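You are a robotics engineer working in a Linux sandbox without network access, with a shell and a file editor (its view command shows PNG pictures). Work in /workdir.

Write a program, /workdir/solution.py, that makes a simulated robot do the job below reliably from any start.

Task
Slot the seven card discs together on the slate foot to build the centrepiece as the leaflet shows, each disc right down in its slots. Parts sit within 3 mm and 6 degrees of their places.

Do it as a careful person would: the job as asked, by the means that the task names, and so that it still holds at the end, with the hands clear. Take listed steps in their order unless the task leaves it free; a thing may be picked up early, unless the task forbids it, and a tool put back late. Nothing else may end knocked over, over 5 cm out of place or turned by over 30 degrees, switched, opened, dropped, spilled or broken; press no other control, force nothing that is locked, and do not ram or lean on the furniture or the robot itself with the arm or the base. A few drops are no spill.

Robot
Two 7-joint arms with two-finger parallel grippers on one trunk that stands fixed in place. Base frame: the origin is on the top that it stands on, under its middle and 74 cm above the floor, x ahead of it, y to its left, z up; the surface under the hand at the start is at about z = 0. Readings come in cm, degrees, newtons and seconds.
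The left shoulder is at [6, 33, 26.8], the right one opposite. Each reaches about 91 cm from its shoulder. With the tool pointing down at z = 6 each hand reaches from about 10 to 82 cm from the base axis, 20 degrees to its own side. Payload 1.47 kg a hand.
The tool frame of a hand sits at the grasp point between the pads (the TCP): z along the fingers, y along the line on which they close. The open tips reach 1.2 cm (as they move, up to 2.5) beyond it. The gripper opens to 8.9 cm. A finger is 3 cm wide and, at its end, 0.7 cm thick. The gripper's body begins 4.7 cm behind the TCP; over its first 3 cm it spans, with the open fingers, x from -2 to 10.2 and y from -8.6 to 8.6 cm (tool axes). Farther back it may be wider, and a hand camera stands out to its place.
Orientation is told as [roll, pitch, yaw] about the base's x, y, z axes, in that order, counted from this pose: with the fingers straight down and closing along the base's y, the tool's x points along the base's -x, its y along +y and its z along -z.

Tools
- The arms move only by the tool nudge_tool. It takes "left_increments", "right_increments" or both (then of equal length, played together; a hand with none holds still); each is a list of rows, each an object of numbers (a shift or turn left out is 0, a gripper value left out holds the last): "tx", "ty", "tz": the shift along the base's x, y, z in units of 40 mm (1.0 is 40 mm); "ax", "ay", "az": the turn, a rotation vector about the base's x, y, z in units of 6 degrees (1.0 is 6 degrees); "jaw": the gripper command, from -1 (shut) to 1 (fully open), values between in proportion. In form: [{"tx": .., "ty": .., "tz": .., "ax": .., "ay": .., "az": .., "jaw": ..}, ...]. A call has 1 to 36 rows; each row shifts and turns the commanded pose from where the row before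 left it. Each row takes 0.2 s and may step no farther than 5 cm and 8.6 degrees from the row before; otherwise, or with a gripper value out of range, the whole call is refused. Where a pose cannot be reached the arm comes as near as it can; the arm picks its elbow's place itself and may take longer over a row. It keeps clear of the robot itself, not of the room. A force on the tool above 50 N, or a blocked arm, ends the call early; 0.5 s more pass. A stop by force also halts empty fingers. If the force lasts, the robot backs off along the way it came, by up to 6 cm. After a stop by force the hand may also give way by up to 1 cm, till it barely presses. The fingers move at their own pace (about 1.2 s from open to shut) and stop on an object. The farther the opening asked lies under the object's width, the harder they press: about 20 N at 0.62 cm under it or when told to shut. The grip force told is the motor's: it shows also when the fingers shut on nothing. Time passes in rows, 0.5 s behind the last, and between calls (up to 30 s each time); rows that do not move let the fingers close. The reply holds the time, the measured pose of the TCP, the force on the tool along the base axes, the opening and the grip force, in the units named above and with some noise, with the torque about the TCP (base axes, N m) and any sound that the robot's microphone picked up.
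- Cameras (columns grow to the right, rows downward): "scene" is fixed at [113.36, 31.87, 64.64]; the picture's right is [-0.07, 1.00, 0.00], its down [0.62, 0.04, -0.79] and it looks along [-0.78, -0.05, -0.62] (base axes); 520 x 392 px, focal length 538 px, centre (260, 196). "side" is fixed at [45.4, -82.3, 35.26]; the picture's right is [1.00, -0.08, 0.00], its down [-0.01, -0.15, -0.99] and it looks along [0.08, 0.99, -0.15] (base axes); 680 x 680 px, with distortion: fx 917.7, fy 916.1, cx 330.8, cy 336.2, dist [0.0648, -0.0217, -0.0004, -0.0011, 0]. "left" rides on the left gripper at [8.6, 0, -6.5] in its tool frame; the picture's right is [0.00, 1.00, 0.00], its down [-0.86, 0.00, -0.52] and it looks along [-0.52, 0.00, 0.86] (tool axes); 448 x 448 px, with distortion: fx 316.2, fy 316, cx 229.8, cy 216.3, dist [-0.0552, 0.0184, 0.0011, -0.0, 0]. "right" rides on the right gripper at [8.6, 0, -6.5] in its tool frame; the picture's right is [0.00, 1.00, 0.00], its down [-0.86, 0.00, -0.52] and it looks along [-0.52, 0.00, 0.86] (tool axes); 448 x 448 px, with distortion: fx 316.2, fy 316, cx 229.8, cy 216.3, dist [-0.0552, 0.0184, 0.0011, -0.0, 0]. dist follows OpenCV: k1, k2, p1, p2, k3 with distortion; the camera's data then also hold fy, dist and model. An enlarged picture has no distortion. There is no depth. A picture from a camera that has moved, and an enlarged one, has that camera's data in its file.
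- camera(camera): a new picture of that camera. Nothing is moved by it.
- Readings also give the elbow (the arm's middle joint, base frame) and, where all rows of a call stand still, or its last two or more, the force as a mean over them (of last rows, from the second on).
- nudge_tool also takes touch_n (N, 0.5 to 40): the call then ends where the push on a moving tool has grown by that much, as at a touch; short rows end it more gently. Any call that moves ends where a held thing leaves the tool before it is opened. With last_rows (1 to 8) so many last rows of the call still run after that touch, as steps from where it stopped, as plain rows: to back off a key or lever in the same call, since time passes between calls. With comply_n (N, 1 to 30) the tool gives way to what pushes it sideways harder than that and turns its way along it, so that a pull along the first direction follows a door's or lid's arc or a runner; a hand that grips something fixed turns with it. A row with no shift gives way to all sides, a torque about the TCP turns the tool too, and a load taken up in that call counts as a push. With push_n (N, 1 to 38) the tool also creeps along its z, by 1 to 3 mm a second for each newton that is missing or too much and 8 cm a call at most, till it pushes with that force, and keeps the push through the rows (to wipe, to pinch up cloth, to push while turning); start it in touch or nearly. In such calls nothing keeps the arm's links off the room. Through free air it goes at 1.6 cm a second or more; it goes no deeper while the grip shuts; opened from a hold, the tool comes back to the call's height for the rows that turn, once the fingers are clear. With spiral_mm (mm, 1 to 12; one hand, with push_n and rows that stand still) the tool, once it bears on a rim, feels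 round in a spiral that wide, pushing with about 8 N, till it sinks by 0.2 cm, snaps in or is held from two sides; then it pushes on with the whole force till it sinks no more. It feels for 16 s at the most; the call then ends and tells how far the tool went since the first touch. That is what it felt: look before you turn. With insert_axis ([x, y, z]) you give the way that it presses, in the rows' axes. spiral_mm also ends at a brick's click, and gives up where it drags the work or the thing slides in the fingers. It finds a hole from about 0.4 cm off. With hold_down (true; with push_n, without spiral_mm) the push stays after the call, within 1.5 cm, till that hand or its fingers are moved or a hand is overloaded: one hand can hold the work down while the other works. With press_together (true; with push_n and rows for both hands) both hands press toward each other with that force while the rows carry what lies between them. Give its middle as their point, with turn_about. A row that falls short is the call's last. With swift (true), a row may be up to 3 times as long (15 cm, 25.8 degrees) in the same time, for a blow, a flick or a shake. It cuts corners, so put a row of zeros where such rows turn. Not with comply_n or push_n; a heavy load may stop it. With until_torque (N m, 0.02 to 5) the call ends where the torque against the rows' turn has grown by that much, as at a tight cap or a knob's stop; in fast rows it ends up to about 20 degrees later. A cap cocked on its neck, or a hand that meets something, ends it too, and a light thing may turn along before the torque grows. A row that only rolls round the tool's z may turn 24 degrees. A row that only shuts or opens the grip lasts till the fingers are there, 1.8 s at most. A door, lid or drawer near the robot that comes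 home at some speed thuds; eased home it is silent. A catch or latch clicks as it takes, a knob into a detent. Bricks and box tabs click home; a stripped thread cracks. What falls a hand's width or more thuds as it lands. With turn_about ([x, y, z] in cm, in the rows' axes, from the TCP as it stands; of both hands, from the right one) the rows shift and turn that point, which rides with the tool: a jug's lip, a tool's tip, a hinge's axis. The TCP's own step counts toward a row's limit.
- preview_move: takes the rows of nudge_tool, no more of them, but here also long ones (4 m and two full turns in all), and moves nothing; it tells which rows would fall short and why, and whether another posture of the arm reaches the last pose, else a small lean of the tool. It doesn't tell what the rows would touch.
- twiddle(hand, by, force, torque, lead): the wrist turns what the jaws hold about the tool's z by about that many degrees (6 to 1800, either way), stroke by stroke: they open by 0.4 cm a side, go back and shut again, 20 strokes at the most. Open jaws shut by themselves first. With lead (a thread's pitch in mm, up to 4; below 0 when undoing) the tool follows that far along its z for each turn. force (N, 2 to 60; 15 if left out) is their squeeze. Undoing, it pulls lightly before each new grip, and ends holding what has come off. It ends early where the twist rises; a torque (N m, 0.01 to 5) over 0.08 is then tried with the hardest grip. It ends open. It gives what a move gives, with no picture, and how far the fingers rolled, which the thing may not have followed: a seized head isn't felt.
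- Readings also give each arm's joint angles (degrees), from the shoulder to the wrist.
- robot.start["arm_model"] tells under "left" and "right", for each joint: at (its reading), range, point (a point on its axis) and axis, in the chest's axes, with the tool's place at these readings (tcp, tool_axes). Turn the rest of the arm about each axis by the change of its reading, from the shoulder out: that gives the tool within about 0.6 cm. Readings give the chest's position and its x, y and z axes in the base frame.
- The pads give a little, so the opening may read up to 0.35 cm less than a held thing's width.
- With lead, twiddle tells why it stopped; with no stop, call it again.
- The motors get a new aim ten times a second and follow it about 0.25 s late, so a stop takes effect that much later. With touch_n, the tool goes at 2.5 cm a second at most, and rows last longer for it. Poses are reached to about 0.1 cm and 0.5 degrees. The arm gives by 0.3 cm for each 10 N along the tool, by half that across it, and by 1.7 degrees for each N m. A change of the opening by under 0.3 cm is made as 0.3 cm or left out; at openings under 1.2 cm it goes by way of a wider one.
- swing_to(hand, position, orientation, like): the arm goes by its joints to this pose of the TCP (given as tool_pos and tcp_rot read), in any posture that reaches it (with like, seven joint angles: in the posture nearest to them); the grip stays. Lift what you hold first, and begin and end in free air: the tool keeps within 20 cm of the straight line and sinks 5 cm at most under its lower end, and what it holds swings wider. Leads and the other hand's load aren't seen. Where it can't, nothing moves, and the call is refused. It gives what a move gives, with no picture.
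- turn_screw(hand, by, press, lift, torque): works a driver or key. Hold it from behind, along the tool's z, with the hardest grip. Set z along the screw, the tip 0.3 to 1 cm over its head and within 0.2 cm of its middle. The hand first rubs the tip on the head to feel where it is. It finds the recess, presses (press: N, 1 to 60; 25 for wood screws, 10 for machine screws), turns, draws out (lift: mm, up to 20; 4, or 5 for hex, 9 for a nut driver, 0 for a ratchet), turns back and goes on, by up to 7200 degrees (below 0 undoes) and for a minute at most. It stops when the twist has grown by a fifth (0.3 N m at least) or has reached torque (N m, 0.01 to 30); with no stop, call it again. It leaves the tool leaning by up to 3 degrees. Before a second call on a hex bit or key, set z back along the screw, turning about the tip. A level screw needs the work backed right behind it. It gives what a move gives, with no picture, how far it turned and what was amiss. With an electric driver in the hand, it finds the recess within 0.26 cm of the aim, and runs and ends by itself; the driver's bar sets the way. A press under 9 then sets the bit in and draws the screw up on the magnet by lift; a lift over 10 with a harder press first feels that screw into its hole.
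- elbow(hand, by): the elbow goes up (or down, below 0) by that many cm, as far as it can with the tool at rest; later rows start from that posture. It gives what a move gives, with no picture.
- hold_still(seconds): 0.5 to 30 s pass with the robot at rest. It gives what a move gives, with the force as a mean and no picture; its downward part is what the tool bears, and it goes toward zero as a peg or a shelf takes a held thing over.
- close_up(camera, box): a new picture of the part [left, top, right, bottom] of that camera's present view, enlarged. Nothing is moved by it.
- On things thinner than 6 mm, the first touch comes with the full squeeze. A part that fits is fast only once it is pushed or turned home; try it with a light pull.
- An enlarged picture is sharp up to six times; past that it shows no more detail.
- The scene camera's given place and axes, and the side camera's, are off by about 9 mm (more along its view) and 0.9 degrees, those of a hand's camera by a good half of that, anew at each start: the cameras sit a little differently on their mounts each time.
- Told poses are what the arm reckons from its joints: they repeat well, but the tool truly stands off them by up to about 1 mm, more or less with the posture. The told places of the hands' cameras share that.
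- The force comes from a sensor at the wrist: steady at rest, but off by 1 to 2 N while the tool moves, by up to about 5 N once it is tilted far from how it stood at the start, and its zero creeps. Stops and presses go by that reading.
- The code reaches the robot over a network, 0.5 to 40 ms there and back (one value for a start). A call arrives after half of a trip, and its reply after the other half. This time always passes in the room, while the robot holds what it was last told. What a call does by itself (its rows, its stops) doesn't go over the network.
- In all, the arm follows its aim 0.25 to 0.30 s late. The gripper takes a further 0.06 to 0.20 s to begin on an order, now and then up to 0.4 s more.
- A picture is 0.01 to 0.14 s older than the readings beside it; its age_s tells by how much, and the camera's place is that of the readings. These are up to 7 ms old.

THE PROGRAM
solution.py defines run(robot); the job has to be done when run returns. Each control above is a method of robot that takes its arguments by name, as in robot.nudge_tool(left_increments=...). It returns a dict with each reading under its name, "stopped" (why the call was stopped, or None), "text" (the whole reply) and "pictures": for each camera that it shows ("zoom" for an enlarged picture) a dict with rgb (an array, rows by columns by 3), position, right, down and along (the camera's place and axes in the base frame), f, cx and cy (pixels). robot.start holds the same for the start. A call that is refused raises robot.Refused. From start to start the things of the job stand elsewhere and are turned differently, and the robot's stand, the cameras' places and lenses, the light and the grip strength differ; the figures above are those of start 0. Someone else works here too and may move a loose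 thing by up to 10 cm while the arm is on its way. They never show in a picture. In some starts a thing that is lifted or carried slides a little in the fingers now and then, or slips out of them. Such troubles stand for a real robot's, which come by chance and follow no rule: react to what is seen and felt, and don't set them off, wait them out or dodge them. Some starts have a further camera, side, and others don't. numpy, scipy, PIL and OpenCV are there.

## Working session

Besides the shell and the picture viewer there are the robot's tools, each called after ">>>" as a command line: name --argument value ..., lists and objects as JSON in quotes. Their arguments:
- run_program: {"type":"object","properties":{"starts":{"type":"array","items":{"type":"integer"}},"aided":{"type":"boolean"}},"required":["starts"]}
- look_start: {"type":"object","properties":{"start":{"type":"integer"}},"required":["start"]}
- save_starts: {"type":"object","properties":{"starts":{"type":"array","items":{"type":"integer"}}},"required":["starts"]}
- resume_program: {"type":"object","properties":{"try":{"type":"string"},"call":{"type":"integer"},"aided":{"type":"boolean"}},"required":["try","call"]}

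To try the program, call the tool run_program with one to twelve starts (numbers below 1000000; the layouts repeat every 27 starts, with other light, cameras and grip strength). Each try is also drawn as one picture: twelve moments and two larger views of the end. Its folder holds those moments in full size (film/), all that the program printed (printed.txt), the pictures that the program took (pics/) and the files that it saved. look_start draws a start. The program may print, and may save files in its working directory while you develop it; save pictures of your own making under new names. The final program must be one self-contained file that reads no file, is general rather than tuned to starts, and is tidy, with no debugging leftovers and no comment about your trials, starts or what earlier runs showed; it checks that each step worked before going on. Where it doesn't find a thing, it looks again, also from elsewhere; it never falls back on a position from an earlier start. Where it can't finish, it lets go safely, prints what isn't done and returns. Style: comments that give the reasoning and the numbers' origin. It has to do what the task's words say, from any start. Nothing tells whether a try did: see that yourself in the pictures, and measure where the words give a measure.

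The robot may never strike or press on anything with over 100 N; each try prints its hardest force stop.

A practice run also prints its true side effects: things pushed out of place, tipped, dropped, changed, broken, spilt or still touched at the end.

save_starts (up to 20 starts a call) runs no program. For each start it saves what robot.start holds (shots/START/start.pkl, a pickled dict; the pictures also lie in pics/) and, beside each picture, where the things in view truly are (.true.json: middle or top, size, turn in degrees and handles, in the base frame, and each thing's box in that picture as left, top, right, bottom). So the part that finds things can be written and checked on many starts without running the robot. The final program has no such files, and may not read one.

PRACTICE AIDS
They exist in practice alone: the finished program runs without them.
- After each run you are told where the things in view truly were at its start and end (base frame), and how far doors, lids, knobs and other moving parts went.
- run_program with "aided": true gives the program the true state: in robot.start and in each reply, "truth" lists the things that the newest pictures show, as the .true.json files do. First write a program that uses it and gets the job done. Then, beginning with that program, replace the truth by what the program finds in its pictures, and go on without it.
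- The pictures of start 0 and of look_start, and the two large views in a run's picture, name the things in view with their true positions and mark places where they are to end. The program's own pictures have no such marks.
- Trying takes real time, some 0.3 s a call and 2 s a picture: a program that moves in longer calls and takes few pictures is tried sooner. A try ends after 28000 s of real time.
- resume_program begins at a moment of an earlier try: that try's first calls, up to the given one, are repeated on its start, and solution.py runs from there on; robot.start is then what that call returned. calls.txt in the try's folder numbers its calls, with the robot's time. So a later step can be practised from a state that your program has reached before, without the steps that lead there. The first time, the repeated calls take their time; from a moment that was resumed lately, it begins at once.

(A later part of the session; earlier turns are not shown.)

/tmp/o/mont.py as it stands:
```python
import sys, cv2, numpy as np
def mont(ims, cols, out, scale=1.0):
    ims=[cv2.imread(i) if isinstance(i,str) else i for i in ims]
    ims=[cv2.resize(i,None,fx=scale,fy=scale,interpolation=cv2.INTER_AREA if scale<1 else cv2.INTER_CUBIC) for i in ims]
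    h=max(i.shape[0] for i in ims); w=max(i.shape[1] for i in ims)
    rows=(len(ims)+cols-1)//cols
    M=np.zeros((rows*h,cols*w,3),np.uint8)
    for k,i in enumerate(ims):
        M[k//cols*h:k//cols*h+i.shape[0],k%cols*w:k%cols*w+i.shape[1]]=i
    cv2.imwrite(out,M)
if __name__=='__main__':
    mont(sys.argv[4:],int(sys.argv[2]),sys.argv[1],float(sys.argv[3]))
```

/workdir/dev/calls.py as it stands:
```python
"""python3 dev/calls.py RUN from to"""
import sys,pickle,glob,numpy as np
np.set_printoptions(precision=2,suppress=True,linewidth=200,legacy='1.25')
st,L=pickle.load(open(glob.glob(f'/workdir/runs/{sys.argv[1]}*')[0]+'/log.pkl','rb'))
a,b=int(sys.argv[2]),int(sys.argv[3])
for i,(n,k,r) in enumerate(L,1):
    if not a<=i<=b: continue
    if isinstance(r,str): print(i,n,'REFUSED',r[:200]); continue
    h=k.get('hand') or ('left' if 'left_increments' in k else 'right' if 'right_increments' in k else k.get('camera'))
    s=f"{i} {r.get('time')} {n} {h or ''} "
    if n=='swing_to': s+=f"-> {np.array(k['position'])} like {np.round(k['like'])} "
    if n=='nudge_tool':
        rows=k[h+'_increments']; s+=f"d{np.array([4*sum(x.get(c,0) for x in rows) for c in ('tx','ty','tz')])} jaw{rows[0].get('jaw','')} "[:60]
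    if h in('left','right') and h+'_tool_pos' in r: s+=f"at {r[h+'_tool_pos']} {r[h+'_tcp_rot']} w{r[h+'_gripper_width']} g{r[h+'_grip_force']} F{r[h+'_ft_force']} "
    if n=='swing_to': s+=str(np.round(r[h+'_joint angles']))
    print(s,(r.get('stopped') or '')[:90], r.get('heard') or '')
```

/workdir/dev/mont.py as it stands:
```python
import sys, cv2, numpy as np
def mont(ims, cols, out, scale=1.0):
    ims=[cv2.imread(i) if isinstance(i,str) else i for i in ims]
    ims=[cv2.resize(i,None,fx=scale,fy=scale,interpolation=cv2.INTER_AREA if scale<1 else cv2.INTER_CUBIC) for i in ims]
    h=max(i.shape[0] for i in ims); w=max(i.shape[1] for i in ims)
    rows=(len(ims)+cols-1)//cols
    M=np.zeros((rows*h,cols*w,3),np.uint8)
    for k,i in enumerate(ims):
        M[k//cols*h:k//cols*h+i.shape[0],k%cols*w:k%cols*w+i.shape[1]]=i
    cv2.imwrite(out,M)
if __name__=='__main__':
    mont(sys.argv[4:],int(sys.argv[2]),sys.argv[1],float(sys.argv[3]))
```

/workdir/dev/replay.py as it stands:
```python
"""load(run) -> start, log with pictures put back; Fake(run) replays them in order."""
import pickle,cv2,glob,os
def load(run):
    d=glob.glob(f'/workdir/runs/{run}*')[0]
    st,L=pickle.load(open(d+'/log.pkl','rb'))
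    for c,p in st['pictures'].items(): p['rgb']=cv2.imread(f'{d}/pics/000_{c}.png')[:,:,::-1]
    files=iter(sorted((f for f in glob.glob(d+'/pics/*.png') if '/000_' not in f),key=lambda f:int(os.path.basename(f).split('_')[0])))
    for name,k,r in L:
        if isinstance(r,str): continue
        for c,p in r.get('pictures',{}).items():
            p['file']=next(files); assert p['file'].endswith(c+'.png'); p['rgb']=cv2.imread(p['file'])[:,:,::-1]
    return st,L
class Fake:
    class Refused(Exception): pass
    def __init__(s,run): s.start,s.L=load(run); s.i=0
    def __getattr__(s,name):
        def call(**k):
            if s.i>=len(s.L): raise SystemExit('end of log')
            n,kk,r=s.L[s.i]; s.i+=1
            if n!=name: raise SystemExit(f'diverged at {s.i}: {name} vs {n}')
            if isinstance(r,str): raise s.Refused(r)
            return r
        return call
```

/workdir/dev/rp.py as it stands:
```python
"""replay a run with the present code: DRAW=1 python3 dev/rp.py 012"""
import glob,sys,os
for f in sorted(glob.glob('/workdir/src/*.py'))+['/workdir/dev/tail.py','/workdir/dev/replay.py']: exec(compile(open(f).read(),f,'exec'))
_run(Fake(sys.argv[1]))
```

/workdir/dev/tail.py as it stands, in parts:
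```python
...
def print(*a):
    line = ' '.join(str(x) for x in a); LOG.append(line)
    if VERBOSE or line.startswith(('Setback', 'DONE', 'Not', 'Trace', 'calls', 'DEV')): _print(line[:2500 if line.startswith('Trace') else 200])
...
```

View /workdir/runs/020_start3/film.png

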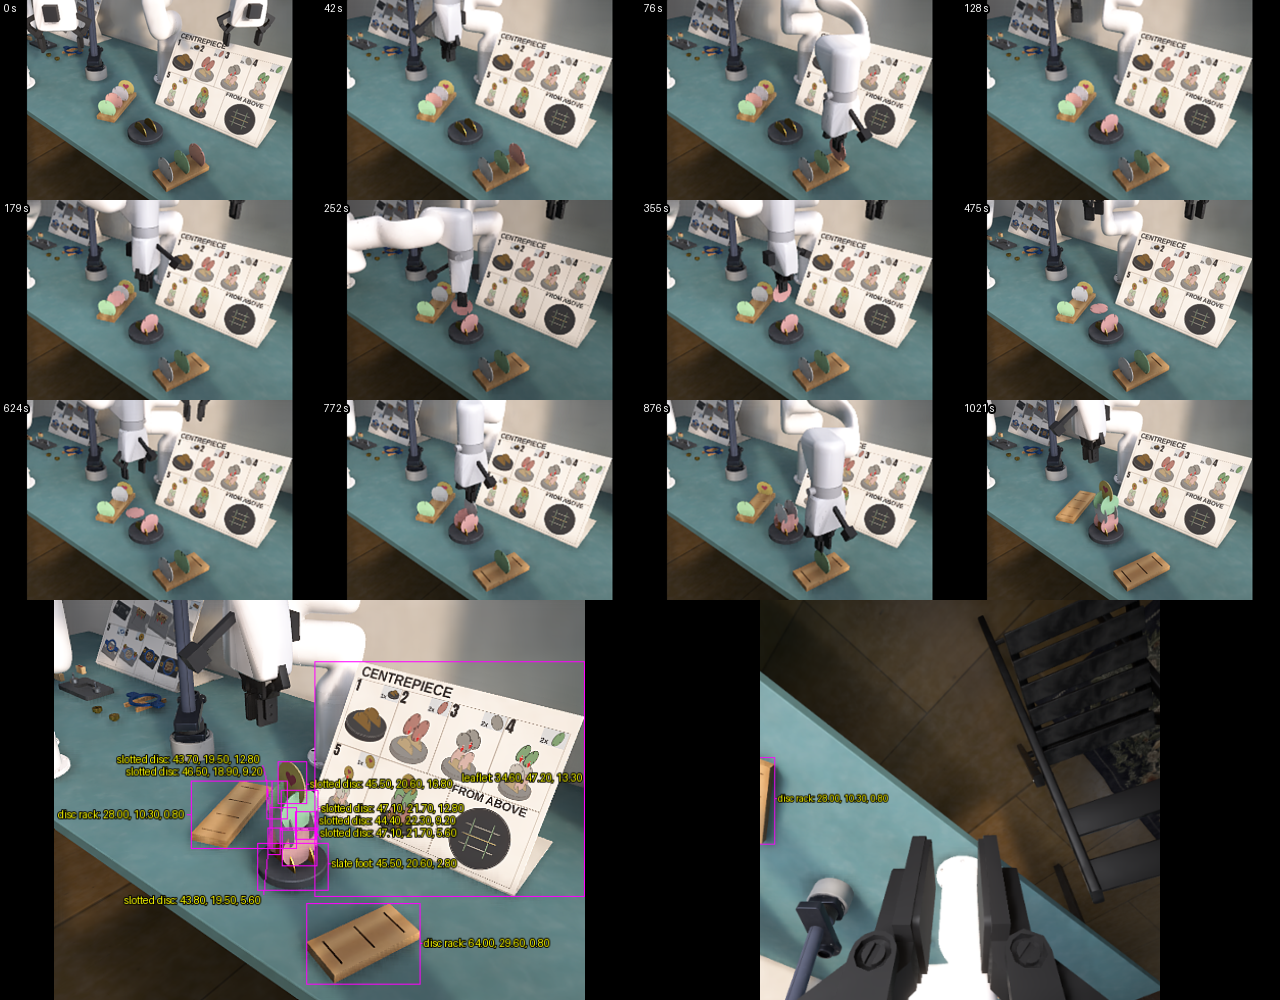

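```bash
cd /workdir; python3 dev/calls.py 020 165 190 | cut -c1-220; echo; python3 dev/calls.py 020 344 360| cut -c1-220; echo; python3 dev/calls.py 020 380 391| cut -c1-220;  echo; python3 dev/calls.py 020 413 422| cut -c1-220; echo; python3 dev/calls.py 020 440 446| cut -c1-220; echo; python3 dev/calls.py 020 466 475| cut -c1-220; echo; python3 dev/calls.py 020 494 512| cut -c1-220
```

```text
165 221.1 swing_to right -> [ 37.87 -10.06  25.4 ] like [  6.  22.  -3. 112.  55. 116.  85.] at [37.84, -10.04, 25.42] [83.5, -40.1, 50.1] w2.44 g0.1 F[0.5, -0.9, -0.9] [  7.  23.  -4. 111.  55. 116.  85.]  
166 222.1 hold_still    
167 None close_up left   
168 225.8 nudge_tool right d[-4.61  4.46 -0.63] jaw at [33.19, -5.61, 24.71] [83.8, -40.6, 49.5] w2.44 g0.0 F[0.7, -1.0, -0.7]   
169 228.5 nudge_tool right d[-3.87  3.88 -0.38] jaw at [29.42, -1.73, 24.35] [83.8, -40.6, 49.4] w2.44 g0.1 F[0.6, -1.0, -0.8]   
170 229.7 nudge_tool right d[-0.06 -0.   -0.01] jaw at [29.31, -1.68, 24.35] [83.8, -40.7, 49.4] w2.44 g0.1 F[0.6, -0.8, -0.8]   
171 230.8 nudge_tool right d[ 0.   -0.04 -0.01] jaw at [29.31, -1.69, 24.34] [83.8, -40.6, 49.4] w2.44 g0.1 F[0.8, -0.8, -0.8]   
172 232.2 nudge_tool right d[0 0 0] jaw-1.0 at [29.32, -1.68, 24.33] [83.8, -40.6, 49.4] w0.24 g20.7 F[0.9, -0.5, -0.8]   
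173 233.3 nudge_tool left d[0 0 0] jaw0.9550561797752806 at [26.79, -0.1, 24.84] [-38.5, 6.4, 114.7] w8.76 g0.0 F[-0.1, 0.4, 0.1]   
174 234.9 nudge_tool left d[-7.22 -2.17  9.33] jaw at [19.53, -2.26, 34.2] [-38.5, 6.4, 114.7] w8.76 g0.0 F[-0.2, 0.5, -0.1]   
175 236.7 nudge_tool left d[0 0 0] jaw-0.5955056179775281 at [19.55, -2.21, 34.18] [-38.5, 6.4, 114.7] w1.84 g0.1 F[-0.1, 0.2, 0.0]   
176 237.7 swing_to left -> [19.21 -1.77 37.58] like [ 85. -17.   6. 116. -35.  93.  30.] at [19.21, -1.76, 37.56] [-38.5, 6.5, 114.8] w1.84 g0.1 F[0.0, 0.5, 0.3] [ 79. -17.  11. 116. -34.  93.  29.]  
177 240.5 swing_to left -> [48.22 44.33 42.46] like [-15.  -5.   0.  90.   0.  95.   0.] at [48.2, 44.33, 42.46] [0.1, -0.1, -165.1] w1.84 g0.0 F[-0.6, 0.4, 0.1] [-14.  -5.  -1.  90.   0.  95.  -0.]  
178 243.0 swing_to right -> [24.78 -1.4  32.92] like [ 40. -16.  -0. 121.  30.  89.   6.] at [24.8, -1.42, 32.94] [-28.6, -16.1, -146.6] w0.24 g20.7 F[0.1, -0.7, 0.3] [ 37. -16.   3. 120.  31.  89.   6.]  
179 245.4 swing_to right -> [43.79 19.57 18.27] like [ 55.  39.   0.  70.  -1.  72. -68.] at [43.76, 19.63, 18.26] [0.2, -1.5, -57.3] w0.24 g20.4 F[-0.4, -0.7, 0.2] [ 54.  39.   1.  70.  -2.  72. -67.]  
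180 246.4 hold_still    
181 None close_up right   
182 252.4 nudge_tool right d[ 0.06 -0.   -6.88] jaw at [43.86, 19.54, 12.98] [0.0, -1.0, 81.1] w0.24 g20.1 F[-0.5, -0.7, 0.1]   
183 253.5 hold_still    
184 None close_up right   
185 254.8 nudge_tool right d[-0.05  0.06  0.  ] jaw at [43.86, 19.56, 12.91] [0.1, -0.9, 81.2] w0.24 g20.3 F[-0.3, -0.6, 0.4]   
186 255.5 nudge_tool right d[-0.05  0.06  0.01] jaw at [43.86, 19.56, 12.91] [0.1, -0.9, 81.2] w0.24 g20.8 F[-0.3, -0.6, 0.5]   
187 256.3 nudge_tool right d[-0.05  0.06  0.01] jaw at [43.86, 19.56, 12.92] [0.1, -0.9, 81.2] w0.24 g20.7 F[-0.2, -0.6, 0.3]   
188 257.0 nudge_tool right d[-0.05  0.06  0.  ] jaw at [43.86, 19.56, 12.91] [0.1, -0.9, 81.2] w0.24 g20.4 F[-0.1, -0.7, 0.4]   
189 257.8 nudge_tool right d[-0.05  0.06 -4.9 ] jaw at [43.86, 19.56, 12.92] [0.1, -0.9, 81.2] w0.24 g21.3 F[-0.3, -0.5, 0.3]   
190 258.8 hold_still    

344 None close_up right   
345 441.2 nudge_tool right d[0 0 0] jaw0.7303370786516854 at [31.21, 16.66, 17.98] [0.2, -0.1, -108.4] w7.64 g0.1 F[0.0, -0.1, 0.2]   
346 442.2 swing_to right -> [31.19 16.67 14.63] like [ 63.  21.  -0. 103.   0.  56.  -2.] at [31.24, 16.67, 14.58] [0.2, -0.2, -115.0] w7.64 g0.0 F[0.1, -0.3, 0.0] [ 62.  21.   1. 103.  -1.  56.  -1.]  
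347 446.0 nudge_tool right d[-0.05  0.   -7.95] jaw at [31.15, 16.65, 6.68] [0.0, 0.3, -114.9] w7.64 g0.0 F[0.2, -0.2, 0.2]   
348 447.0 hold_still    
349 None close_up right   
350 449.5 nudge_tool right d[ 0.04 -0.03 -4.5 ] jaw at [31.22, 16.66, 2.17] [-0.5, 0.1, -114.9] w7.64 g0.1 F[0.1, 0.0, 0.2]   
351 450.6 nudge_tool right d[-0.03 -0.04 -0.  ] jaw at [31.15, 16.63, 2.16] [0.2, -0.2, -114.9] w7.64 g0.1 F[0.1, -0.3, 0.2]   
352 452.1 nudge_tool right d[ 0.   -0.   -0.95] jaw at [31.16, 16.66, 1.71] [0.1, -0.2, -114.9] w7.64 g0.4 F[0.1, -0.2, 0.8]  stopped in row 4 (right hand): the force on the tool changed by as much as was asked; the  
353 453.4 nudge_tool right d[0 0 0] jaw0.5056179775280898 at [31.18, 16.71, 1.91] [0.0, -0.3, -114.8] w7.0 g17.7 F[-0.2, -0.3, 3.8]   
354 454.8 nudge_tool right d[0.  1.5 0.4] jaw at [31.14, 18.1, 2.01] [0.5, -0.2, -114.8] w7.0 g17.7 F[-0.1, -0.2, 0.1]   
355 456.3 nudge_tool right d[ 0.04  0.11 10.9 ] jaw at [31.23, 18.19, 12.94] [0.0, -0.3, -114.8] w7.0 g17.7 F[0.0, 0.2, 0.1]   
356 457.4 hold_still    
357 None close_up right   
358 463.6 nudge_tool left d[0 0 0] jaw-0.4606741573033708 at [48.27, 44.17, 42.5] [0.0, 0.1, -165.2] w2.44 g0.0 F[-0.4, 0.4, -0.1]  stopped in row 1 (right hand): the held thing left the tool; the commanded pose is now t
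359 464.9 swing_to right -> [ 43.85 -11.13  42.46] like [30. -5.  0. 90.  0. 95.  0.] at [31.26, 18.2, 13.07] [0.1, -0.2, -114.9] w6.72 g0.0 F[0.6, -0.3, 1.2] [ 61.  25.   3. 100.  -2.  55.  -0.] stopped (right hand): th
360 475.4 nudge_tool right d[ 0.    0.   24.93] jaw at [31.18, 18.15, 37.87] [0.0, -0.3, -114.8] w6.72 g0.1 F[0.0, -0.3, -0.1]   

380 502.4 nudge_tool right d[ 0.03 -0.03 -6.93] jaw at [29.65, 18.85, 6.72] [0.0, -0.1, -129.7] w7.72 g0.0 F[0.1, -0.3, 0.1]   
381 503.4 hold_still    
382 None close_up right   
383 505.9 nudge_tool right d[-0.05 -0.01 -4.57] jaw at [29.63, 18.86, 2.12] [0.0, -0.1, -129.7] w7.72 g0.0 F[0.3, -0.4, 0.2]   
384 507.4 nudge_tool right d[-0.   -0.   -0.95] jaw at [29.63, 18.87, 1.67] [0.0, -0.1, -129.7] w7.72 g0.1 F[0.3, -0.1, 0.6]  stopped in row 5 (right hand): the force on the tool changed by as much as was asked; the  
385 508.7 nudge_tool right d[0 0 0] jaw0.5056179775280898 at [29.65, 18.9, 1.91] [0.0, 0.2, -129.8] w7.0 g16.9 F[0.7, -0.4, 3.4]   
386 510.2 nudge_tool right d[0. 0. 2.] jaw at [29.57, 18.8, 3.68] [0.0, 0.1, -129.7] w7.0 g16.4 F[0.0, -0.5, 0.0]   
387 511.8 nudge_tool right d[ 0.08  0.1  10.23] jaw at [29.64, 18.94, 13.89] [0.0, 0.4, -129.7] w7.0 g16.9 F[-0.2, -0.2, 0.0]   
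388 512.9 hold_still    
389 None close_up right   
390 518.8 nudge_tool left d[0 0 0] jaw-0.4606741573033708 at [49.71, 32.99, 42.5] [0.0, 0.0, -180.0] w2.44 g0.1 F[-0.7, 0.2, -0.1]   
391 520.8 swing_to right -> [41.81 16.76 20.72] like [38. 27.  1. 94. 52. 68. 96.] at [34.7, 16.79, 15.0] [10.8, -17.3, 163.9] w6.16 g0.3 F[5.2, -4.1, 0.7] [55. 38. -0. 75. 13. 83. 66.] stopped (right hand): the held thi

413 551.8 nudge_tool right d[-0.03 -0.02 -0.  ] jaw at [33.01, 16.64, 2.18] [0.1, 0.0, -132.0] w7.72 g0.0 F[0.4, -0.2, 0.2]   
414 553.0 nudge_tool right d[ 0.03 -0.03 -0.  ] jaw at [33.12, 16.62, 2.18] [0.1, 0.0, -132.0] w7.72 g0.1 F[0.1, -0.4, 0.2]   
415 554.1 nudge_tool right d[-0.04 -0.02 -0.  ] jaw at [33.0, 16.52, 2.17] [0.1, 0.0, -132.0] w7.72 g0.0 F[0.1, -0.2, 0.2]   
416 555.8 nudge_tool right d[ 0.   -0.   -0.95] jaw at [33.06, 16.63, 1.66] [0.1, 0.0, -132.0] w7.72 g0.3 F[0.1, -0.5, 1.1]  stopped in row 5 (right hand): the force on the tool changed by as much as was asked; the  
417 557.1 nudge_tool right d[0 0 0] jaw0.5056179775280898 at [33.01, 16.67, 1.93] [0.0, 0.1, -132.2] w7.0 g17.6 F[-1.2, -0.3, 4.2]   
418 558.6 nudge_tool right d[0. 0. 2.] jaw at [33.01, 16.54, 3.63] [0.0, 0.0, -132.2] w7.0 g17.4 F[0.2, -0.1, 0.0]   
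419 559.8 nudge_tool right d[0.   0.13 7.3 ] jaw at [33.0, 16.64, 10.95] [0.0, 0.3, -132.2] w7.0 g16.9 F[0.2, -0.4, 0.0]   
420 560.8 hold_still    
421 None close_up right   
422 566.1 nudge_tool left d[0 0 0] jaw-0.4606741573033708 at [48.2, 44.19, 42.46] [-0.1, 0.0, -164.9] w2.44 g0.1 F[-0.5, 0.1, -0.1]  stopped in row 1 (right hand): the held thing left the tool; the commanded pose is now 

440 596.1 hold_still    
441 None close_up right   
442 598.6 nudge_tool right d[-0.01 -0.01 -4.56] jaw at [32.61, 17.22, 2.1] [0.0, 0.1, -142.9] w7.72 g0.0 F[-0.1, -0.4, 0.4]   
443 600.0 nudge_tool right d[ 0.    0.   -0.95] jaw at [32.61, 17.24, 1.66] [0.0, 0.1, -142.9] w7.72 g0.3 F[0.1, -0.8, 0.8]  stopped in row 5 (right hand): the force on the tool changed by as much as was asked; the  
444 601.4 nudge_tool right d[0 0 0] jaw0.5056179775280898 at [32.64, 17.3, 1.93] [0.0, 0.3, -142.9] w7.0 g17.0 F[1.0, 0.0, 3.2]   
445 602.9 nudge_tool right d[0. 0. 2.] jaw at [32.57, 17.22, 3.7] [0.0, 0.1, -142.9] w7.0 g17.7 F[0.1, -0.6, 0.1]   
446 604.1 nudge_tool right d[0.07 0.08 7.23] jaw at [32.61, 17.32, 10.89] [-0.1, 0.4, -142.9] w6.64 g0.1 F[0.2, -0.4, 0.1]  stopped in row 3 (right hand): the held thing left the tool; the commanded pose is now the 

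466 None close_up right   
467 633.9 nudge_tool right d[ 0.02  0.03 -4.52] jaw at [32.56, 17.25, 2.2] [-0.1, 0.0, -142.9] w7.64 g0.0 F[0.2, -0.3, 0.3]   
468 635.4 nudge_tool right d[-0.    0.   -0.95] jaw at [32.58, 17.24, 1.68] [0.0, 0.0, -142.9] w7.64 g0.7 F[0.0, -0.2, 0.8]  stopped in row 5 (right hand): the force on the tool changed by as much as was asked; the  
469 636.7 nudge_tool right d[0 0 0] jaw0.5056179775280898 at [32.6, 17.28, 1.92] [0.0, 0.3, -143.0] w7.0 g18.0 F[0.8, 0.4, 3.2]   
470 638.2 nudge_tool right d[0. 0. 2.] jaw at [32.52, 17.26, 3.72] [0.0, 0.1, -143.0] w7.0 g17.6 F[0.0, -0.4, 0.1]   
471 639.4 nudge_tool right d[0.08 0.02 7.2 ] jaw at [32.57, 17.25, 10.82] [0.0, 0.0, -142.9] w7.0 g17.6 F[-0.1, -0.7, -0.2]   
472 640.5 hold_still    
473 None close_up right   
474 646.8 nudge_tool left d[0 0 0] jaw-0.4606741573033708 at [49.7, 33.02, 42.48] [0.0, 0.1, 180.0] w2.44 g0.1 F[-0.6, 0.2, 0.0]   
475 648.5 swing_to right -> [36.45 15.33 24.25] like [ 59.  19.  -0. 145.   4. -61.  -2.] at [35.47, 21.15, 10.92] [0.4, 20.3, -135.4] w6.72 g0.0 F[-0.3, -0.3, -0.8] [ 70.  25.  -8. 111.  -8.  25.  26.] stopped (right ha

494 675.2 hold_still    
495 None close_up right   
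496 677.7 nudge_tool right d[ 0.19  0.04 -4.53] jaw at [36.84, 21.11, 2.26] [1.1, -2.9, -5.0] w7.72 g0.0 F[-0.3, -0.4, 0.0]   
497 678.5 nudge_tool right d[0. 0. 0.] jaw at [36.83, 21.11, 2.27] [1.1, -2.9, -5.0] w7.72 g0.0 F[0.0, -0.3, 0.0]   
498 679.4 nudge_tool right d[0 0 0] jaw0.5056179775280898 at [36.84, 21.11, 2.32] [1.1, -2.8, -5.0] w6.96 g17.5 F[-0.1, 0.0, 0.2]   
499 680.9 nudge_tool right d[0. 0. 2.] jaw at [36.86, 21.09, 4.28] [1.1, -2.9, -5.0] w6.96 g17.5 F[0.0, -0.3, -0.1]   
500 682.3 nudge_tool right d[-0.02  0.02  8.04] jaw at [36.8, 21.09, 12.29] [1.1, -2.8, -5.0] w6.96 g17.1 F[0.0, -0.3, -0.3]   
501 683.3 hold_still    
502 None close_up right   
503 689.3 nudge_tool left d[0 0 0] jaw-0.4606741573033708 at [48.25, 44.3, 42.43] [-0.1, 0.1, -165.1] w2.44 g0.0 F[-0.9, 0.4, -0.1]   
504 691.2 swing_to right -> [39.87 25.48 19.78] like [ 59.  22.   0. 108.  -4.  14. -59.] at [39.89, 25.51, 19.78] [32.9, 14.7, -53.2] w6.96 g17.9 F[0.1, -0.1, -1.2] [ 60.  22.   0. 108.  -4.  14. -59.]  
505 694.5 swing_to right -> [33.03 15.5  22.41] like [ 58.  29.   0. 145.  -6. -78.  20.] at [33.1, 15.47, 22.44] [-75.5, 70.5, 167.3] w6.96 g17.5 F[0.5, 0.3, -2.4] [ -6.  81.  81. 146.  -0. -75. -59.]  
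506 695.8 swing_to left -> [36.55 20.5  36.03] like [  9. -22.  -1. 118.  18.  94. -18.] at [36.45, 20.43, 36.01] [20.4, -3.8, 153.6] w2.44 g0.1 F[-1.0, 0.3, -0.3] [  9. -22.  -0. 118.  18.  94. -17.]  
507 696.9 hold_still    
508 None close_up right   
509 700.6 nudge_tool left d[-1.45 -1.91 -6.11] jaw at [35.12, 18.55, 29.95] [20.5, -3.3, 153.4] w2.44 g0.0 F[-0.9, 0.1, 0.2]   
510 703.4 nudge_tool left d[-1.15 -1.5  -5.22] jaw at [33.97, 17.07, 24.69] [20.3, -3.7, 153.4] w2.44 g0.0 F[-0.9, 0.7, -0.2]   
511 704.7 nudge_tool left d[0 0 0] jaw-1.0 at [33.96, 17.09, 24.64] [20.4, -3.7, 153.3] w0.24 g20.5 F[-0.9, 0.8, -0.4]   
512 705.9 nudge_tool right d[0 0 0] jaw0.9550561797752806 at [33.06, 15.49, 22.39] [-75.6, 70.5, 167.3] w8.72 g0.1 F[0.6, 0.2, -2.5]   
```

```bash
cd /workdir; for r in 011 012 013 014 015 016 017; do echo == $r; head -c 600 runs/${r}_start3/calls.txt | head -2 | cut -c1-200; python3 dev/calls.py $r 1 400 2>/dev/null | grep -E "w(6\.[0-9]*|7\.0[0-9]*) g" | cut -c1-190 | head -40; done
```

```text
== 011
1 1.3 s nudge_tool
2 3.1 s nudge_tool
== 012
1 1.3 s nudge_tool
2 3.0 s nudge_tool
41 57.5 nudge_tool left d[0 0 0] jaw0.5617977528089888 at [33.47, -8.44, 2.26] [-0.1, 0.0, -149.6] w6.92 g0.1 F[-0.2, 0.0, -0.1]   
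43 59.8 nudge_tool left d[0 0 0] jaw0.4831460674157302 at [33.48, -8.44, 2.27] [-0.1, 0.0, -150.1] w6.64 g0.3 F[-0.2, 0.1, 0.6]   
47 63.3 nudge_tool left d[0. 0. 2.] jaw at [33.46, -8.41, 4.25] [0.0, 0.0, -150.1] w6.64 g0.0 F[-0.1, 0.3, -0.1]   
50 66.0 nudge_tool left d[ 0.  0. 12.] jaw at [33.4, -8.39, 16.24] [0.0, 0.1, -150.1] w6.64 g0.1 F[-0.2, 0.0, -0.4]   
== 013
1 1.3 s nudge_tool
2 3.0 s nudge_tool
40 53.9 nudge_tool left d[0 0 0] jaw0.5617977528089888 at [40.91, -8.02, 2.0] [0.2, 0.1, 59.7] w6.96 g0.8 F[0.1, 0.0, 0.0]   
42 56.4 nudge_tool left d[0 0 0] jaw0.4831460674157302 at [40.91, -8.03, 2.03] [0.5, -0.1, 59.7] w6.64 g0.8 F[0.0, 0.4, 1.4]  stopped in row 1 (left hand): the held thing left the tool; the 
46 59.9 nudge_tool left d[0. 0. 2.] jaw at [40.88, -8.07, 4.01] [0.3, 0.0, 59.7] w6.64 g0.0 F[-0.3, 0.4, 0.2]   
49 62.5 nudge_tool left d[ 0.  0. 12.] jaw at [40.89, -7.98, 16.07] [0.3, -0.1, 59.7] w6.64 g0.2 F[-0.3, 0.3, 0.0]   
== 014
1 1.3 s nudge_tool
2 3.0 s nudge_tool
== 015
1 1.3 s nudge_tool
2 3.0 s nudge_tool
1 58.8 swing_to left -> [41.05 -7.7  43.37] like [ 48.   7.   9.  78. -16.  87. -90.] at [41.09, -7.68, 43.43] [-8.1, -14.5, 34.7] w6.96 g16.3 F[0.0, 0.2, 0.3] [ 47.   8.   9.  77. -16.  87.
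2 60.5 swing_to left -> [38.71 -5.   26.29] like [ 61.  -7.   2. 130. -56.  49. -82.] at [38.76, -5.0, 26.37] [-0.3, -45.1, 0.3] w6.96 g16.7 F[-0.1, 0.5, 0.0] [ 58.  -8.   4. 130. -56.  48. 
3 61.5 nudge_tool left d[-0.05  0.   -0.08] jaw at [38.62, -5.02, 26.22] [0.5, -45.1, -0.2] w6.96 g15.5 F[0.2, 0.5, 0.1]   
== 016
1 1.3 s nudge_tool
2 3.0 s nudge_tool
1 59.1 swing_to left -> [38.71 -5.   26.29] like [ 61.  -7.   2. 130. -56.  49. -82.] at [38.76, -4.96, 26.3] [-0.2, -45.1, 0.2] w6.96 g16.3 F[0.0, 0.4, 0.1] [ 54.  -8.   8. 130. -56.  48. -
2 60.0 nudge_tool left d[-0.05 -0.04 -0.01] jaw at [38.71, -5.0, 26.26] [-0.2, -45.0, 0.2] w6.96 g15.9 F[0.0, 0.3, 0.1]   
== 017
1 1.3 s nudge_tool
2 3.0 s nudge_tool
1 59.4 swing_to left -> [38.88 -4.35 26.29] like [  47.  -16.    1.  143.  -55.   15. -113.] at [38.87, -4.31, 26.23] [0.3, -44.9, -30.1] w6.96 g16.2 F[-0.1, 0.4, 0.4] [  44.  -16.    4.  14
2 60.4 nudge_tool left d[ 0.01 -0.04  0.06] jaw at [38.83, -4.39, 26.3] [-0.2, -45.1, -29.8] w6.96 g15.8 F[0.0, 0.0, 0.1]   
```

```bash
cd /workdir; cat dev/slips.py; cat dev/x3.py; python3 - <<'E'
import pickle
st,L=pickle.load(open('runs/020_start3/log.pkl','rb'))
for i in (357,358,391,446,475):
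    print(i, L[i-1][2]['text'][:700]); print()
print(L[356][2].get('truth'))
E
```

```text
import sys; sys.path.insert(0,'/workdir/dev')
exec(open('/workdir/src/a_head.py').read()); import pickle,glob
np.set_printoptions(precision=2,suppress=True,linewidth=170)
for run in sys.argv[1:]:
    st,L=pickle.load(open(glob.glob(f'/workdir/runs/{run}*')[0]+'/log.pkl','rb')); R=dict(st)
    for i,(n,k,r) in enumerate(L):
        if isinstance(r,str): continue
        R.update(r)
        if n in('close_up','camera') and 'truth' in r:
            for h in HANDS:
                if R[h+'_gripper_width']<0.5:
                    T=pose(*R[h+'_tool_pos']); T[:3,:3]=Rotation.from_euler('xyz',R[h+'_tcp_rot'],degrees=True).as_matrix(); T=T@DOWN
                    tr=r['truth']['things'] if isinstance(r['truth'],dict) else r['truth']
                    for t in tr:
                        if t['name']=='slotted disc' and 'centre' in t and np.linalg.norm(carry(inv(T),t['centre'])-[0,0,2.7])<3:
                            print(run,i,R['time'],h,carry(inv(T),t['centre'])-[0,0,2.7],'tilt',t.get('tilt'),t.get('foot_top_z'),'tool',R[h+'_tcp_rot'])

def things_of(reply):
    tr = reply['truth']; return tr['things'] if isinstance(tr, dict) else tr
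def _run(robot):
    body = Body.__new__(Body)
    body.robot, body.things, body.readings = robot, [], dict(robot.start)
    body.arms = {hand: Arm(robot.start["arm_model"][hand], robot.start["chest position"]) for hand in HANDS}
    body.first_places = [np.array([70, 30]), np.array([70, -30])]; body.floor = 5
    def st(tag):
        r = body.call('camera', camera='side'); body.call('camera', camera='left'); body.call('camera', camera='right')
        print(tag, [(body.opening(h), body.readings[h + '_grip_force'], body.readings[h + '_ft_force']) for h in HANDS], [(t['centre'], t['tilt']) for t in things_of(r) if t['name'] == 'slotted disc' and t['centre'][2] > 8])
    def raw(hand, q):
        try: body.swing(hand, q)
        except NoWay:
            T = body.arms[hand].tool(q); print('raw')
            body.call("swing_to", hand=hand, position=T[:3, 3].tolist(), orientation=Rotation.from_matrix((T @ DOWN)[:3, :3]).as_euler("xyz", degrees=True).tolist(), like=q.tolist())
    held = pose(z=1.83, lean=90) @ pose(spin=-90)      # disc in giver's tool: disc z = tool -x
    print(held.round(2))
    if held[0, 2] > 0: held = held @ pose(spin=180)
    best = []
    for x, y, yaw, lean, spin, flip in itertools.product((40,), (-5,), range(0, 360, 30), (-45, 45), (0,), (0, 180)):
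        D = pose(x, y, 25, yaw, spin, lean)
        a, b = D @ inv(held), D @ pose(yaw=flip) @ grip(0)
        ca, qa = body.planner('left', alone=True).posture(a); cb, qb = body.planner('right', alone=True).posture(b)
        if cb < np.inf: cb += body.planner('right', alone=True).posture(b @ pose(z=-12), qb)[0]
        if ca + cb < np.inf:
            A, B = body.arms['left'], body.arms['right']
            gap = (cdist(A.centres(qa)[0, :-1], B.centres(qb)[0, :-1]) - A.radii[:-1, None] - B.radii[:-1]).min()
            best.append((ca + cb + 5 * max(0, 3 - gap), gap, yaw, lean, flip, a, b, qa, qb))
    best.sort(key=lambda e: e[0]); print([np.round(e[:5], 1) for e in best[:5]])
    a, b, qa, qb = best[0][5:]
    body.swing('left', qa); body.move('left', a, rest=1); st('giver')
    back = b @ pose(z=-12)
    raw('right', body.planner('right', alone=True).posture(back, qb)[1]); body.move('right', back, rest=1); st('taker')
    print(body.move('right', b, touch_n=5, rest=2), body.tool('right')[:3, 3] - b[:3, 3], body.readings['text'][:300]); st('in')
    body.jaws('right', 0); st('shut')
    body.jaws('left', 8.0); body.move('left', body.tool('left') @ pose(z=-8)); st('away')
    # second handover: left takes it by the faces from the side
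    D = body.tool('right') @ inv(grip(0))
    body.jaws('left', GAP)
    best = []
    for ang, flip in itertools.product((-180, -135, -100, -90, 90, 100, 135), (0, 180)):
        a = D @ pose(spin=ang) @ pose(z=1.3) @ pose(yaw=flip) @ grip(0)
        ca, qa = body.planner('left', alone=True).posture(a)
        if ca < np.inf: ca += body.planner('left', alone=True).posture(a @ pose(z=-12), qa)[0]
        if ca < np.inf:
            gap = (cdist(A.centres(qa)[0, :-1], body.spheres('right')[:-1, :3]) - A.radii[:-1, None] - B.radii[:-1]).min()
            best.append((ca + 20 * max(0, 1 - gap), gap, ang, flip, a, qa))
    best.sort(key=lambda e: e[0]); print([np.round(e[:4], 1) for e in best[:8]])
    a, qa = best[0][4:]; back = a @ pose(z=-12)
    raw('left', body.planner('left', alone=True).posture(back, qa)[1]); body.move('left', back, rest=1); st('taker')
    print(body.move('left', a, touch_n=5, rest=2), body.tool('left')[:3, 3] - a[:3, 3], body.readings['text'][:300]); st('in')
    body.jaws('left', 0); st('shut')
    body.jaws('right', GAP); body.move('right', body.tool('right') @ pose(z=-8)); st('away')
357 1.62 times; it has an f, cx and cy of its own

358 time: 463.6
left_tool_pos: [48.27, 44.17, 42.5]
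left_tcp_rot: [0.0, 0.1, -165.2]
left_ft_force: [-0.4, 0.4, -0.1]
left_mean force: [-0.43, 0.47, -0.18]
left_moment: [-0.06, -0.07, 0.0]
left_gripper_width: 2.44
left_grip_force: 0.0
left_joint angles: [-11.4, -5.1, -3.1, 90.1, -0.3, 94.8, 0.2]
left_elbow: [8.49, 33.8, 56.49]
right_tool_pos: [31.2, 18.18, 13.02]
right_tcp_rot: [0.0, -0.3, -114.8]
right_ft_force: [-0.1, -0.1, 0.0]
right_mean force: [-0.06, -0.18, 0.05]
right_moment: [0.03, -0.03, 0.0]
right_gripper_width: 6.68
right_grip_force: 0.1
right_joint angles: [61.3, 25.0, 2.9, 100.3, -1.6, 55.0, -0.4]
right_elbow: [13.99, -17.89, 51.1]
left joints allow a turn about the tool's z of: [17

391 time: 520.8
left_tool_pos: [49.74, 32.95, 42.48]
left_tcp_rot: [0.0, 0.0, 180.0]
left_ft_force: [-0.9, 0.3, -0.2]
left_moment: [-0.03, -0.15, 0.0]
left_gripper_width: 2.44
left_grip_force: 0.0
left_joint angles: [-0.8, -5.0, 0.8, 90.0, 0.0, 95.0, 0.0]
left_elbow: [8.7, 33.02, 56.4]
right_tool_pos: [34.7, 16.79, 15.0]
right_tcp_rot: [10.8, -17.3, 163.9]
right_ft_force: [5.2, -4.1, 0.7]
right_moment: [0.43, 0.39, -0.18]
right_gripper_width: 6.16
right_grip_force: 0.3
right_joint angles: [55.3, 37.9, -0.5, 75.3, 12.8, 83.1, 66.0]
right_elbow: [18.71, -14.9, 46.72]
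chest position: [0.01, 0.0, 26.8]
chest axes: [[1.0, -0.0002, -0.0002], [0.0002, 1.0, 0.0001], [0.0002, -0.0001, 1.0]]
stopped (righ

446 time: 604.1
left_tool_pos: [49.7, 32.85, 42.44]
left_tcp_rot: [0.0, 0.1, -179.8]
left_ft_force: [-0.7, 0.2, -0.1]
left_moment: [-0.02, -0.13, 0.0]
left_gripper_width: 2.44
left_grip_force: 0.2
left_joint angles: [4.4, -5.1, -3.9, 90.2, -0.4, 94.9, 0.7]
left_elbow: [8.61, 33.19, 56.5]
right_tool_pos: [32.61, 17.32, 10.89]
right_tcp_rot: [-0.1, 0.4, -142.9]
right_ft_force: [0.2, -0.4, 0.1]
right_moment: [0.05, 0.02, 0.0]
right_gripper_width: 6.64
right_grip_force: 0.1
right_joint angles: [59.5, 26.0, 3.1, 102.6, -1.8, 51.0, 26.3]
right_elbow: [14.7, -17.71, 50.78]
right joints allow a turn about the tool's z of: [180.0, -230.0]
chest position: [-0.01, 0.01, 26.8]
chest axes: [[1.0, 0.0, 0.0], 

475 time: 648.5
left_tool_pos: [49.7, 33.0, 42.47]
left_tcp_rot: [0.0, 0.1, 179.9]
left_ft_force: [-0.5, 0.2, -0.2]
left_moment: [0.0, -0.11, 0.0]
left_gripper_width: 2.44
left_grip_force: 0.2
left_joint angles: [3.8, -5.2, -3.5, 90.2, -0.3, 94.8, 0.2]
left_elbow: [8.61, 33.09, 56.52]
right_tool_pos: [35.47, 21.15, 10.92]
right_tcp_rot: [0.4, 20.3, -135.4]
right_ft_force: [-0.3, -0.3, -0.8]
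right_moment: [0.06, -0.1, 0.0]
right_gripper_width: 6.72
right_grip_force: 0.0
right_joint angles: [69.7, 25.2, -7.7, 111.3, -8.3, 24.7, 25.8]
right_elbow: [12.59, -17.1, 51.09]
chest position: [-0.01, 0.01, 26.8]
chest axes: [[1.0, 0.0, 0.0], [0.0, 1.0, 0.0], [0.0, 0.0, 1.0]]
stopped (right hand): the held 

[{'name': 'slate foot', 'centre': [45.5, 20.6, 2.8], 'size': [12.0, 12.0, 5.5], 'yaw': 32.0, 'tilt': 0, 'foot_top_z': [0.0, 5.5]}, {'name': 'slotted disc', 'centre': [31.1, 18.1, 11.2], 'size': [7.0, 0.2, 7.0], 'yaw': -40.0, 'tilt': 90, 'foot_top_z': [11.1, 11.3]}, {'name': 'slotted disc', 'centre': [47.2, 21.6, 5.6], 'size': [7.0, 0.2, 7.0], 'yaw': -57.0, 'tilt': 0, 'foot_top_z': [2.1, 9.1]}, {'name': 'slotted disc', 'centre': [25.2, 11.5, 4.2], 'size': [7.0, 0.2, 7.0], 'yaw': 65.0, 'tilt': 7, 'foot_top_z': [0.6, 7.8]}, {'name': 'slotted disc', 'centre': [66.5, 24.5, 4.2], 'size': [7.0, 0.2, 7.0], 'yaw': 27.0, 'tilt': 2, 'foot_top_z': [0.6, 7.8]}, {'name': 'slotted disc', 'centre': [35.5, 6.7, 4.2], 'size': [7.0, 0.2, 7.0], 'yaw': 65.0, 'tilt': 2, 'foot_top_z': [0.6, 7.8]}, {'name': 'slotted disc', 'centre': [64.0, 29.4, 4.2], 'size': [7.0, 0.2, 7.0], 'yaw': 27.0, 'tilt': 2, 'foot_top_z': [0.6, 7.8]}, {'name': 'slotted disc', 'centre': [20.8, 13.5, 4.2], 'size': [7.0, 0.2, 7.0], 'yaw': 65.0, 'tilt': 7, 'foot_top_z': [0.6, 7.8]}, {'name': 'disc rack', 'centre': [28.1, 10.3, 0.8], 'size': [7.0, 20.5, 1.6], 'yaw': 65.0, 'tilt': 0, 'foot_top_z': [0.0, 1.6]}, {'name': 'leaflet', 'centre': [34.6, 47.2, 13.3], 'size': [42.0, 19.3, 26.5], 'yaw': 46.0, 'tilt': 0, 'foot_top_z': [0.0, 26.5]}, {'name': 'disc rack', 'centre': [64.1, 29.4, 0.8], 'size': [7.0, 15.0, 1.6], 'yaw': 27.0, 'tilt': 0, 'foot_top_z': [0.0, 1.6]}]
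```

```bash
cd /workdir; ls runs/014_start3; cut -c1-220 runs/014_start3/printed.txt | tail -32; cat dev/x2.py | tail -32; tail -22 runs/014_start3/calls.txt
```

```text
calls.txt
film
film.png
pics
printed.txt
solution.py
['stopped', 'text', 'time', 'left_tool_pos', 'left_tcp_rot', 'left_ft_force', 'left_moment', 'left_gripper_width', 'left_grip_force', 'left_joint angles', 'left_elbow', 'right_tool_pos', 'right_tcp_rot', 'right_ft_force'
j [40.92, -8.0, 2.53] [0.2, 0.1, 59.8] 7.32 0.2 [-0.1, 0.3, 0.2] None
t [40.93, -8.07, 1.86] [0.3, 0.0, 59.8] 7.36 0.2 [-0.3, 0.3, 0.8] stopped in row 6 (left hand): the force on the tool changed by as much as was asked; the commanded pose now lies on the row's line, as far along as the to
7.0 [40.92, -8.07, 1.93] [0.3, 0.0, 59.8] 6.96 1.2 [0.3, -0.9, 2.3] None
h [40.91, -8.06, 1.93] [0.3, 0.0, 59.8] 7.0 0.7 [0.4, -1.1, 2.6] None
[([40.9, -8.1, 0.1], 90)]
6.7 [40.92, -8.06, 1.95] [0.5, 0.0, 59.8] 6.96 17.4 [-0.4, -0.1, 3.7] None
h [40.92, -8.06, 1.95] [0.5, 0.0, 59.8] 6.96 17.4 [-0.2, -0.1, 3.6] None
[([40.9, -8.1, 0.1], 90)]
up [40.88, -8.04, 3.84] [0.3, 0.0, 59.8] 6.96 16.8 [-0.2, 0.1, -0.1] None
[([40.8, -8.1, 2.0], 90)]
up [40.88, -8.03, 13.79] [0.4, 0.0, 59.8] 6.96 16.8 [-0.1, 0.1, -0.2] None
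[([40.8, -8.1, 12.0], 90)]
    rack = job.racks[0]; hand = 'left'
    T = rack.T @ rack.grooves[0]
    flip = min((0, 180), key=lambda f: body.planner(hand).stroke(T @ pose(yaw=f) @ grip(0), HOVER)[0])
    low = T @ pose(yaw=flip) @ grip(0)
    job.hover(hand, low); body.move(hand, low, rest=1); body.jaws(hand, 0); print('grip', body.opening(hand))
    body.lift(hand, HOVER)
    body.visit([(0, hand, pose(38,-8,9,yaw,0,20) @ grip(0)) for yaw in range(0, 360, 30)])
    print('drop from', body.tool(hand)[:3, 3], body.opening(hand)); r = body.call("nudge_tool", left_increments=[{"jaw": -0.6}])
    body.call("hold_still", seconds=2); body.lift(hand, 15)
    d = [t for t in see(hand) + see('scene') if t['name'] == 'slotted disc' and 'centre' in t and t['centre'][2] < 3]; print(d)
    c = d[0]['centre']
    # rim grasp
    w = 8.0; body.jaws(hand, w)
    yaw = min(range(0, 360, 15), key=lambda y: body.planner(hand).stroke(viewpoint((*c[:2], 0), y, 8), 10)[0])
    low = viewpoint((*c[:2], 0), yaw, tips(w))
    body.visit([(0, hand, pose(z=10) @ low)]); see(hand)
    for _ in range(2):
        body.move(hand, pose(z=1) @ low, rest=1); body.settle(hand, pose(z=1) @ low, (0, 0, 0))
        c = [t for t in see(hand) if t['name'] == 'slotted disc' and 'centre' in t and t['centre'][2] < 3][0]['centre']; print(c)
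        low = viewpoint((*c[:2], 0), yaw, tips(w))
    print(body.move(hand, pose(z=-0.5) @ low, step=0.2, touch_n=3), body.tool(hand)[:3, 3], tips(body.opening(hand)), body.opening(hand), body.readings['left_ft_force'])
    z = body.tool(hand)[2, 3]
    body.lift(hand, tips(7) - tips(w) + 0.08, rest=2); print(body.tool(hand)[:3, 3], body.readings['left_ft_force'])
    see('side'); 
    for o in (7.3, 6.95, 6.6):
        body.jaws(hand, o); r = body.call("hold_still", seconds=0.5)
        print('jaw', o, body.opening(hand), r['left_grip_force'], r['left_ft_force'], body.tool(hand)[:3, 3])
        if r['left_grip_force'] > 3: break
    see(hand)
    print(body.lift(hand, 2, step=0.5), body.opening(hand)); print([t for t in see(hand) if t['name'] == 'slotted disc' and t['tilt'] > 40])
    print(body.lift(hand, 12), body.opening(hand)); print([t for t in see(hand) if t['name'] == 'slotted disc' and t['tilt'] > 40], body.tool(hand)[:3, 3], body.readings['left_grip_force'])
    print(body.call('nudge_tool', left_increments=[{'jaw': -1}])['text'][:0], body.opening(hand), body.readings['left_grip_force']); body.call("hold_still", seconds=2); print([t for t in see(hand) if t['name'] == 'slotted disc' and t['tilt'] > 40], body.opening(hand))
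26 40.4 s camera
27 41.9 s nudge_tool
28 43.1 s nudge_tool
29 44.1 s hold_still
30 44.1 s camera
31 45.1 s nudge_tool
32 46.1 s hold_still
33 46.2 s camera
34 47.1 s nudge_tool
35 48.9 s nudge_tool
36 48.9 s close_up
37 48.9 s close_up
38 50.2 s nudge_tool
39 51.3 s hold_still
40 51.3 s camera
41 52.5 s nudge_tool
42 53.5 s hold_still
43 53.5 s camera
44 55.1 s nudge_tool
45 55.1 s camera
46 56.7 s nudge_tool
47 56.7 s camera
```

```bash
cd /workdir; python3 dev/slips.py 020 | cut -c1-150 | awk '$3<130 || $3>700' ; rm -f view/dbg_*; (time DRAW=1 timeout 500 python3 dev/rp.py 020 > /tmp/rp.txt) 2>&1 | grep real; tail -3 /tmp/rp.txt; python3 dev/mont.py view/m.jpg 4 0.75 view/dbg_011.jpg view/dbg_013.jpg view/dbg_015.jpg view/dbg_017.jpg view/dbg_019.jpg view/dbg_021.jpg view/dbg_023.jpg view/dbg_025.jpg
```

```text
020 56 80.8 left [-0.01  0.05 -0.  ] tilt 0 [9.1, 16.2] tool [0.0, 0.3, 120.3]
020 59 84.7 left [-0.04  0.01 -0.06] tilt 0 [4.7, 11.7] tool [0.0, 0.3, 119.8]
020 62 87.7 left [-0.1   0.02 -0.1 ] tilt 0 [3.3, 10.4] tool [0.1, 0.3, 119.8]
020 70 95.6 left [-0.04 -0.01 -0.03] tilt 0 [3.5, 10.5] tool [0.1, 0.3, 120.3]
020 75 100.3 left [-0.03 -0.05 -0.05] tilt 0 [3.0, 10.0] tool [-0.3, 0.0, 120.3]
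020 80 104.7 left [-0.08 -0.05 -0.05] tilt 0 [3.5, 10.5] tool [0.0, 0.4, 120.7]
020 85 109.4 left [-0.11 -0.02 -0.08] tilt 1 [3.0, 10.1] tool [0.3, 0.1, 120.7]
020 93 117.5 left [-0.09 -0.04 -0.06] tilt 0 [3.0, 10.0] tool [-0.1, 0.3, 120.6]
020 519 720.9 left [-0.04 -0.01 -0.03] tilt 179 [12.1, 19.2] tool [0.3, 1.6, 122.3]
020 522 726.0 left [-0.05 -0.03 -0.03] tilt 180 [4.9, 12.0] tool [-0.3, 1.4, 122.3]
020 526 730.8 left [-0.   -0.03 -0.05] tilt 180 [2.1, 9.1] tool [0.0, 2.0, 122.2]
020 549 764.2 left [-0.18  0.01  2.46] tilt 1 [10.2, 17.4] tool [0.0, 0.3, -147.9]
020 552 767.4 left [-0.21  0.01  2.49] tilt 1 [8.1, 15.2] tool [0.0, 0.3, -148.4]
020 557 772.8 left [-0.14 -0.08  2.45] tilt 2 [6.4, 13.6] tool [0.0, 0.3, -148.4]
020 563 778.5 left [-0.15 -0.05  2.46] tilt 2 [6.9, 14.1] tool [0.0, 0.3, -148.4]
020 566 788.1 left [-0.12  0.03  2.48] tilt 1 [29.3, 36.4] tool [-0.2, 0.2, -147.8]
020 567 788.1 left [-0.12  0.03  2.48] tilt 1 [29.2, 36.4] tool [-0.2, 0.2, -147.8]
020 568 788.1 left [-0.12  0.03  2.48] tilt 1 [29.2, 36.4] tool [-0.2, 0.2, -147.8]
020 571 791.1 left [-0.15  0.09  2.43] tilt 1 [29.3, 36.4] tool [-0.1, 0.1, -141.0]
020 572 791.1 left [-0.15  0.09  2.43] tilt 1 [29.3, 36.4] tool [-0.1, 0.1, -141.0]
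020 575 794.5 left [-0.11  0.03  2.39] tilt 1 [10.3, 17.4] tool [-0.3, 0.1, -147.8]
020 578 797.5 left [-0.19  0.05  2.44] tilt 1 [8.4, 15.6] tool [0.4, 0.2, -147.8]
020 585 805.7 left [-0.2  -0.04  2.47] tilt 1 [5.7, 12.8] tool [0.1, 0.1, -148.1]
020 615 845.4 right [-0.13  0.    0.05] tilt 0 [15.7, 22.7] tool [0.0, 0.0, -148.0]
020 618 850.6 right [-0.06 -0.04  0.01] tilt 0 [8.6, 15.6] tool [0.0, 0.0, -147.5]
020 621 854.2 right [-0.09 -0.02  0.04] tilt 0 [5.7, 12.7] tool [0.0, 0.0, -147.5]
020 646 889.4 left [ 0.06  0.04 -0.19] tilt 0 [16.5, 23.5] tool [-0.1, 0.0, 122.2]
020 649 897.7 left [ 0.04 -0.01 -0.14] tilt 1 [12.0, 19.0] tool [0.3, -0.1, -58.3]
020 653 902.1 left [-0.01 -0.05 -0.19] tilt 1 [9.3, 16.3] tool [-0.2, -0.3, -57.8]
020 677 933.5 left [ 0.19 -0.04  0.04] tilt 0 [19.4, 26.3] tool [0.1, -0.4, 122.2]
020 680 941.7 left [ 0.11 -0.05 -0.05] tilt 0 [12.2, 19.2] tool [-0.1, -0.4, -58.0]
020 687 949.6 left [ 0.08  0.01 -0.01] tilt 0 [9.4, 16.4] tool [-0.1, -0.5, -58.1]
020 716 992.3 right [-0.11  0.    0.35] tilt 0 [20.3, 27.3] tool [0.0, 0.1, -148.1]
020 719 1000.6 right [-0.1   0.03  0.28] tilt 0 [16.5, 23.5] tool [0.0, -0.1, 34.5]
020 726 1008.7 right [-0.08 -0.05  0.32] tilt 0 [13.3, 20.3] tool [0.0, 0.0, 32.5]
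real	2m44.699s
[190] locate foot [45.47 20.73  0.  ] [32.2  0.   0. ] support [0.8] 1427 
CHECK gold [ 0.03 -0.02 -0.03] [-1.63  0.33  0.37] 0.71
DONE 1021.0
```

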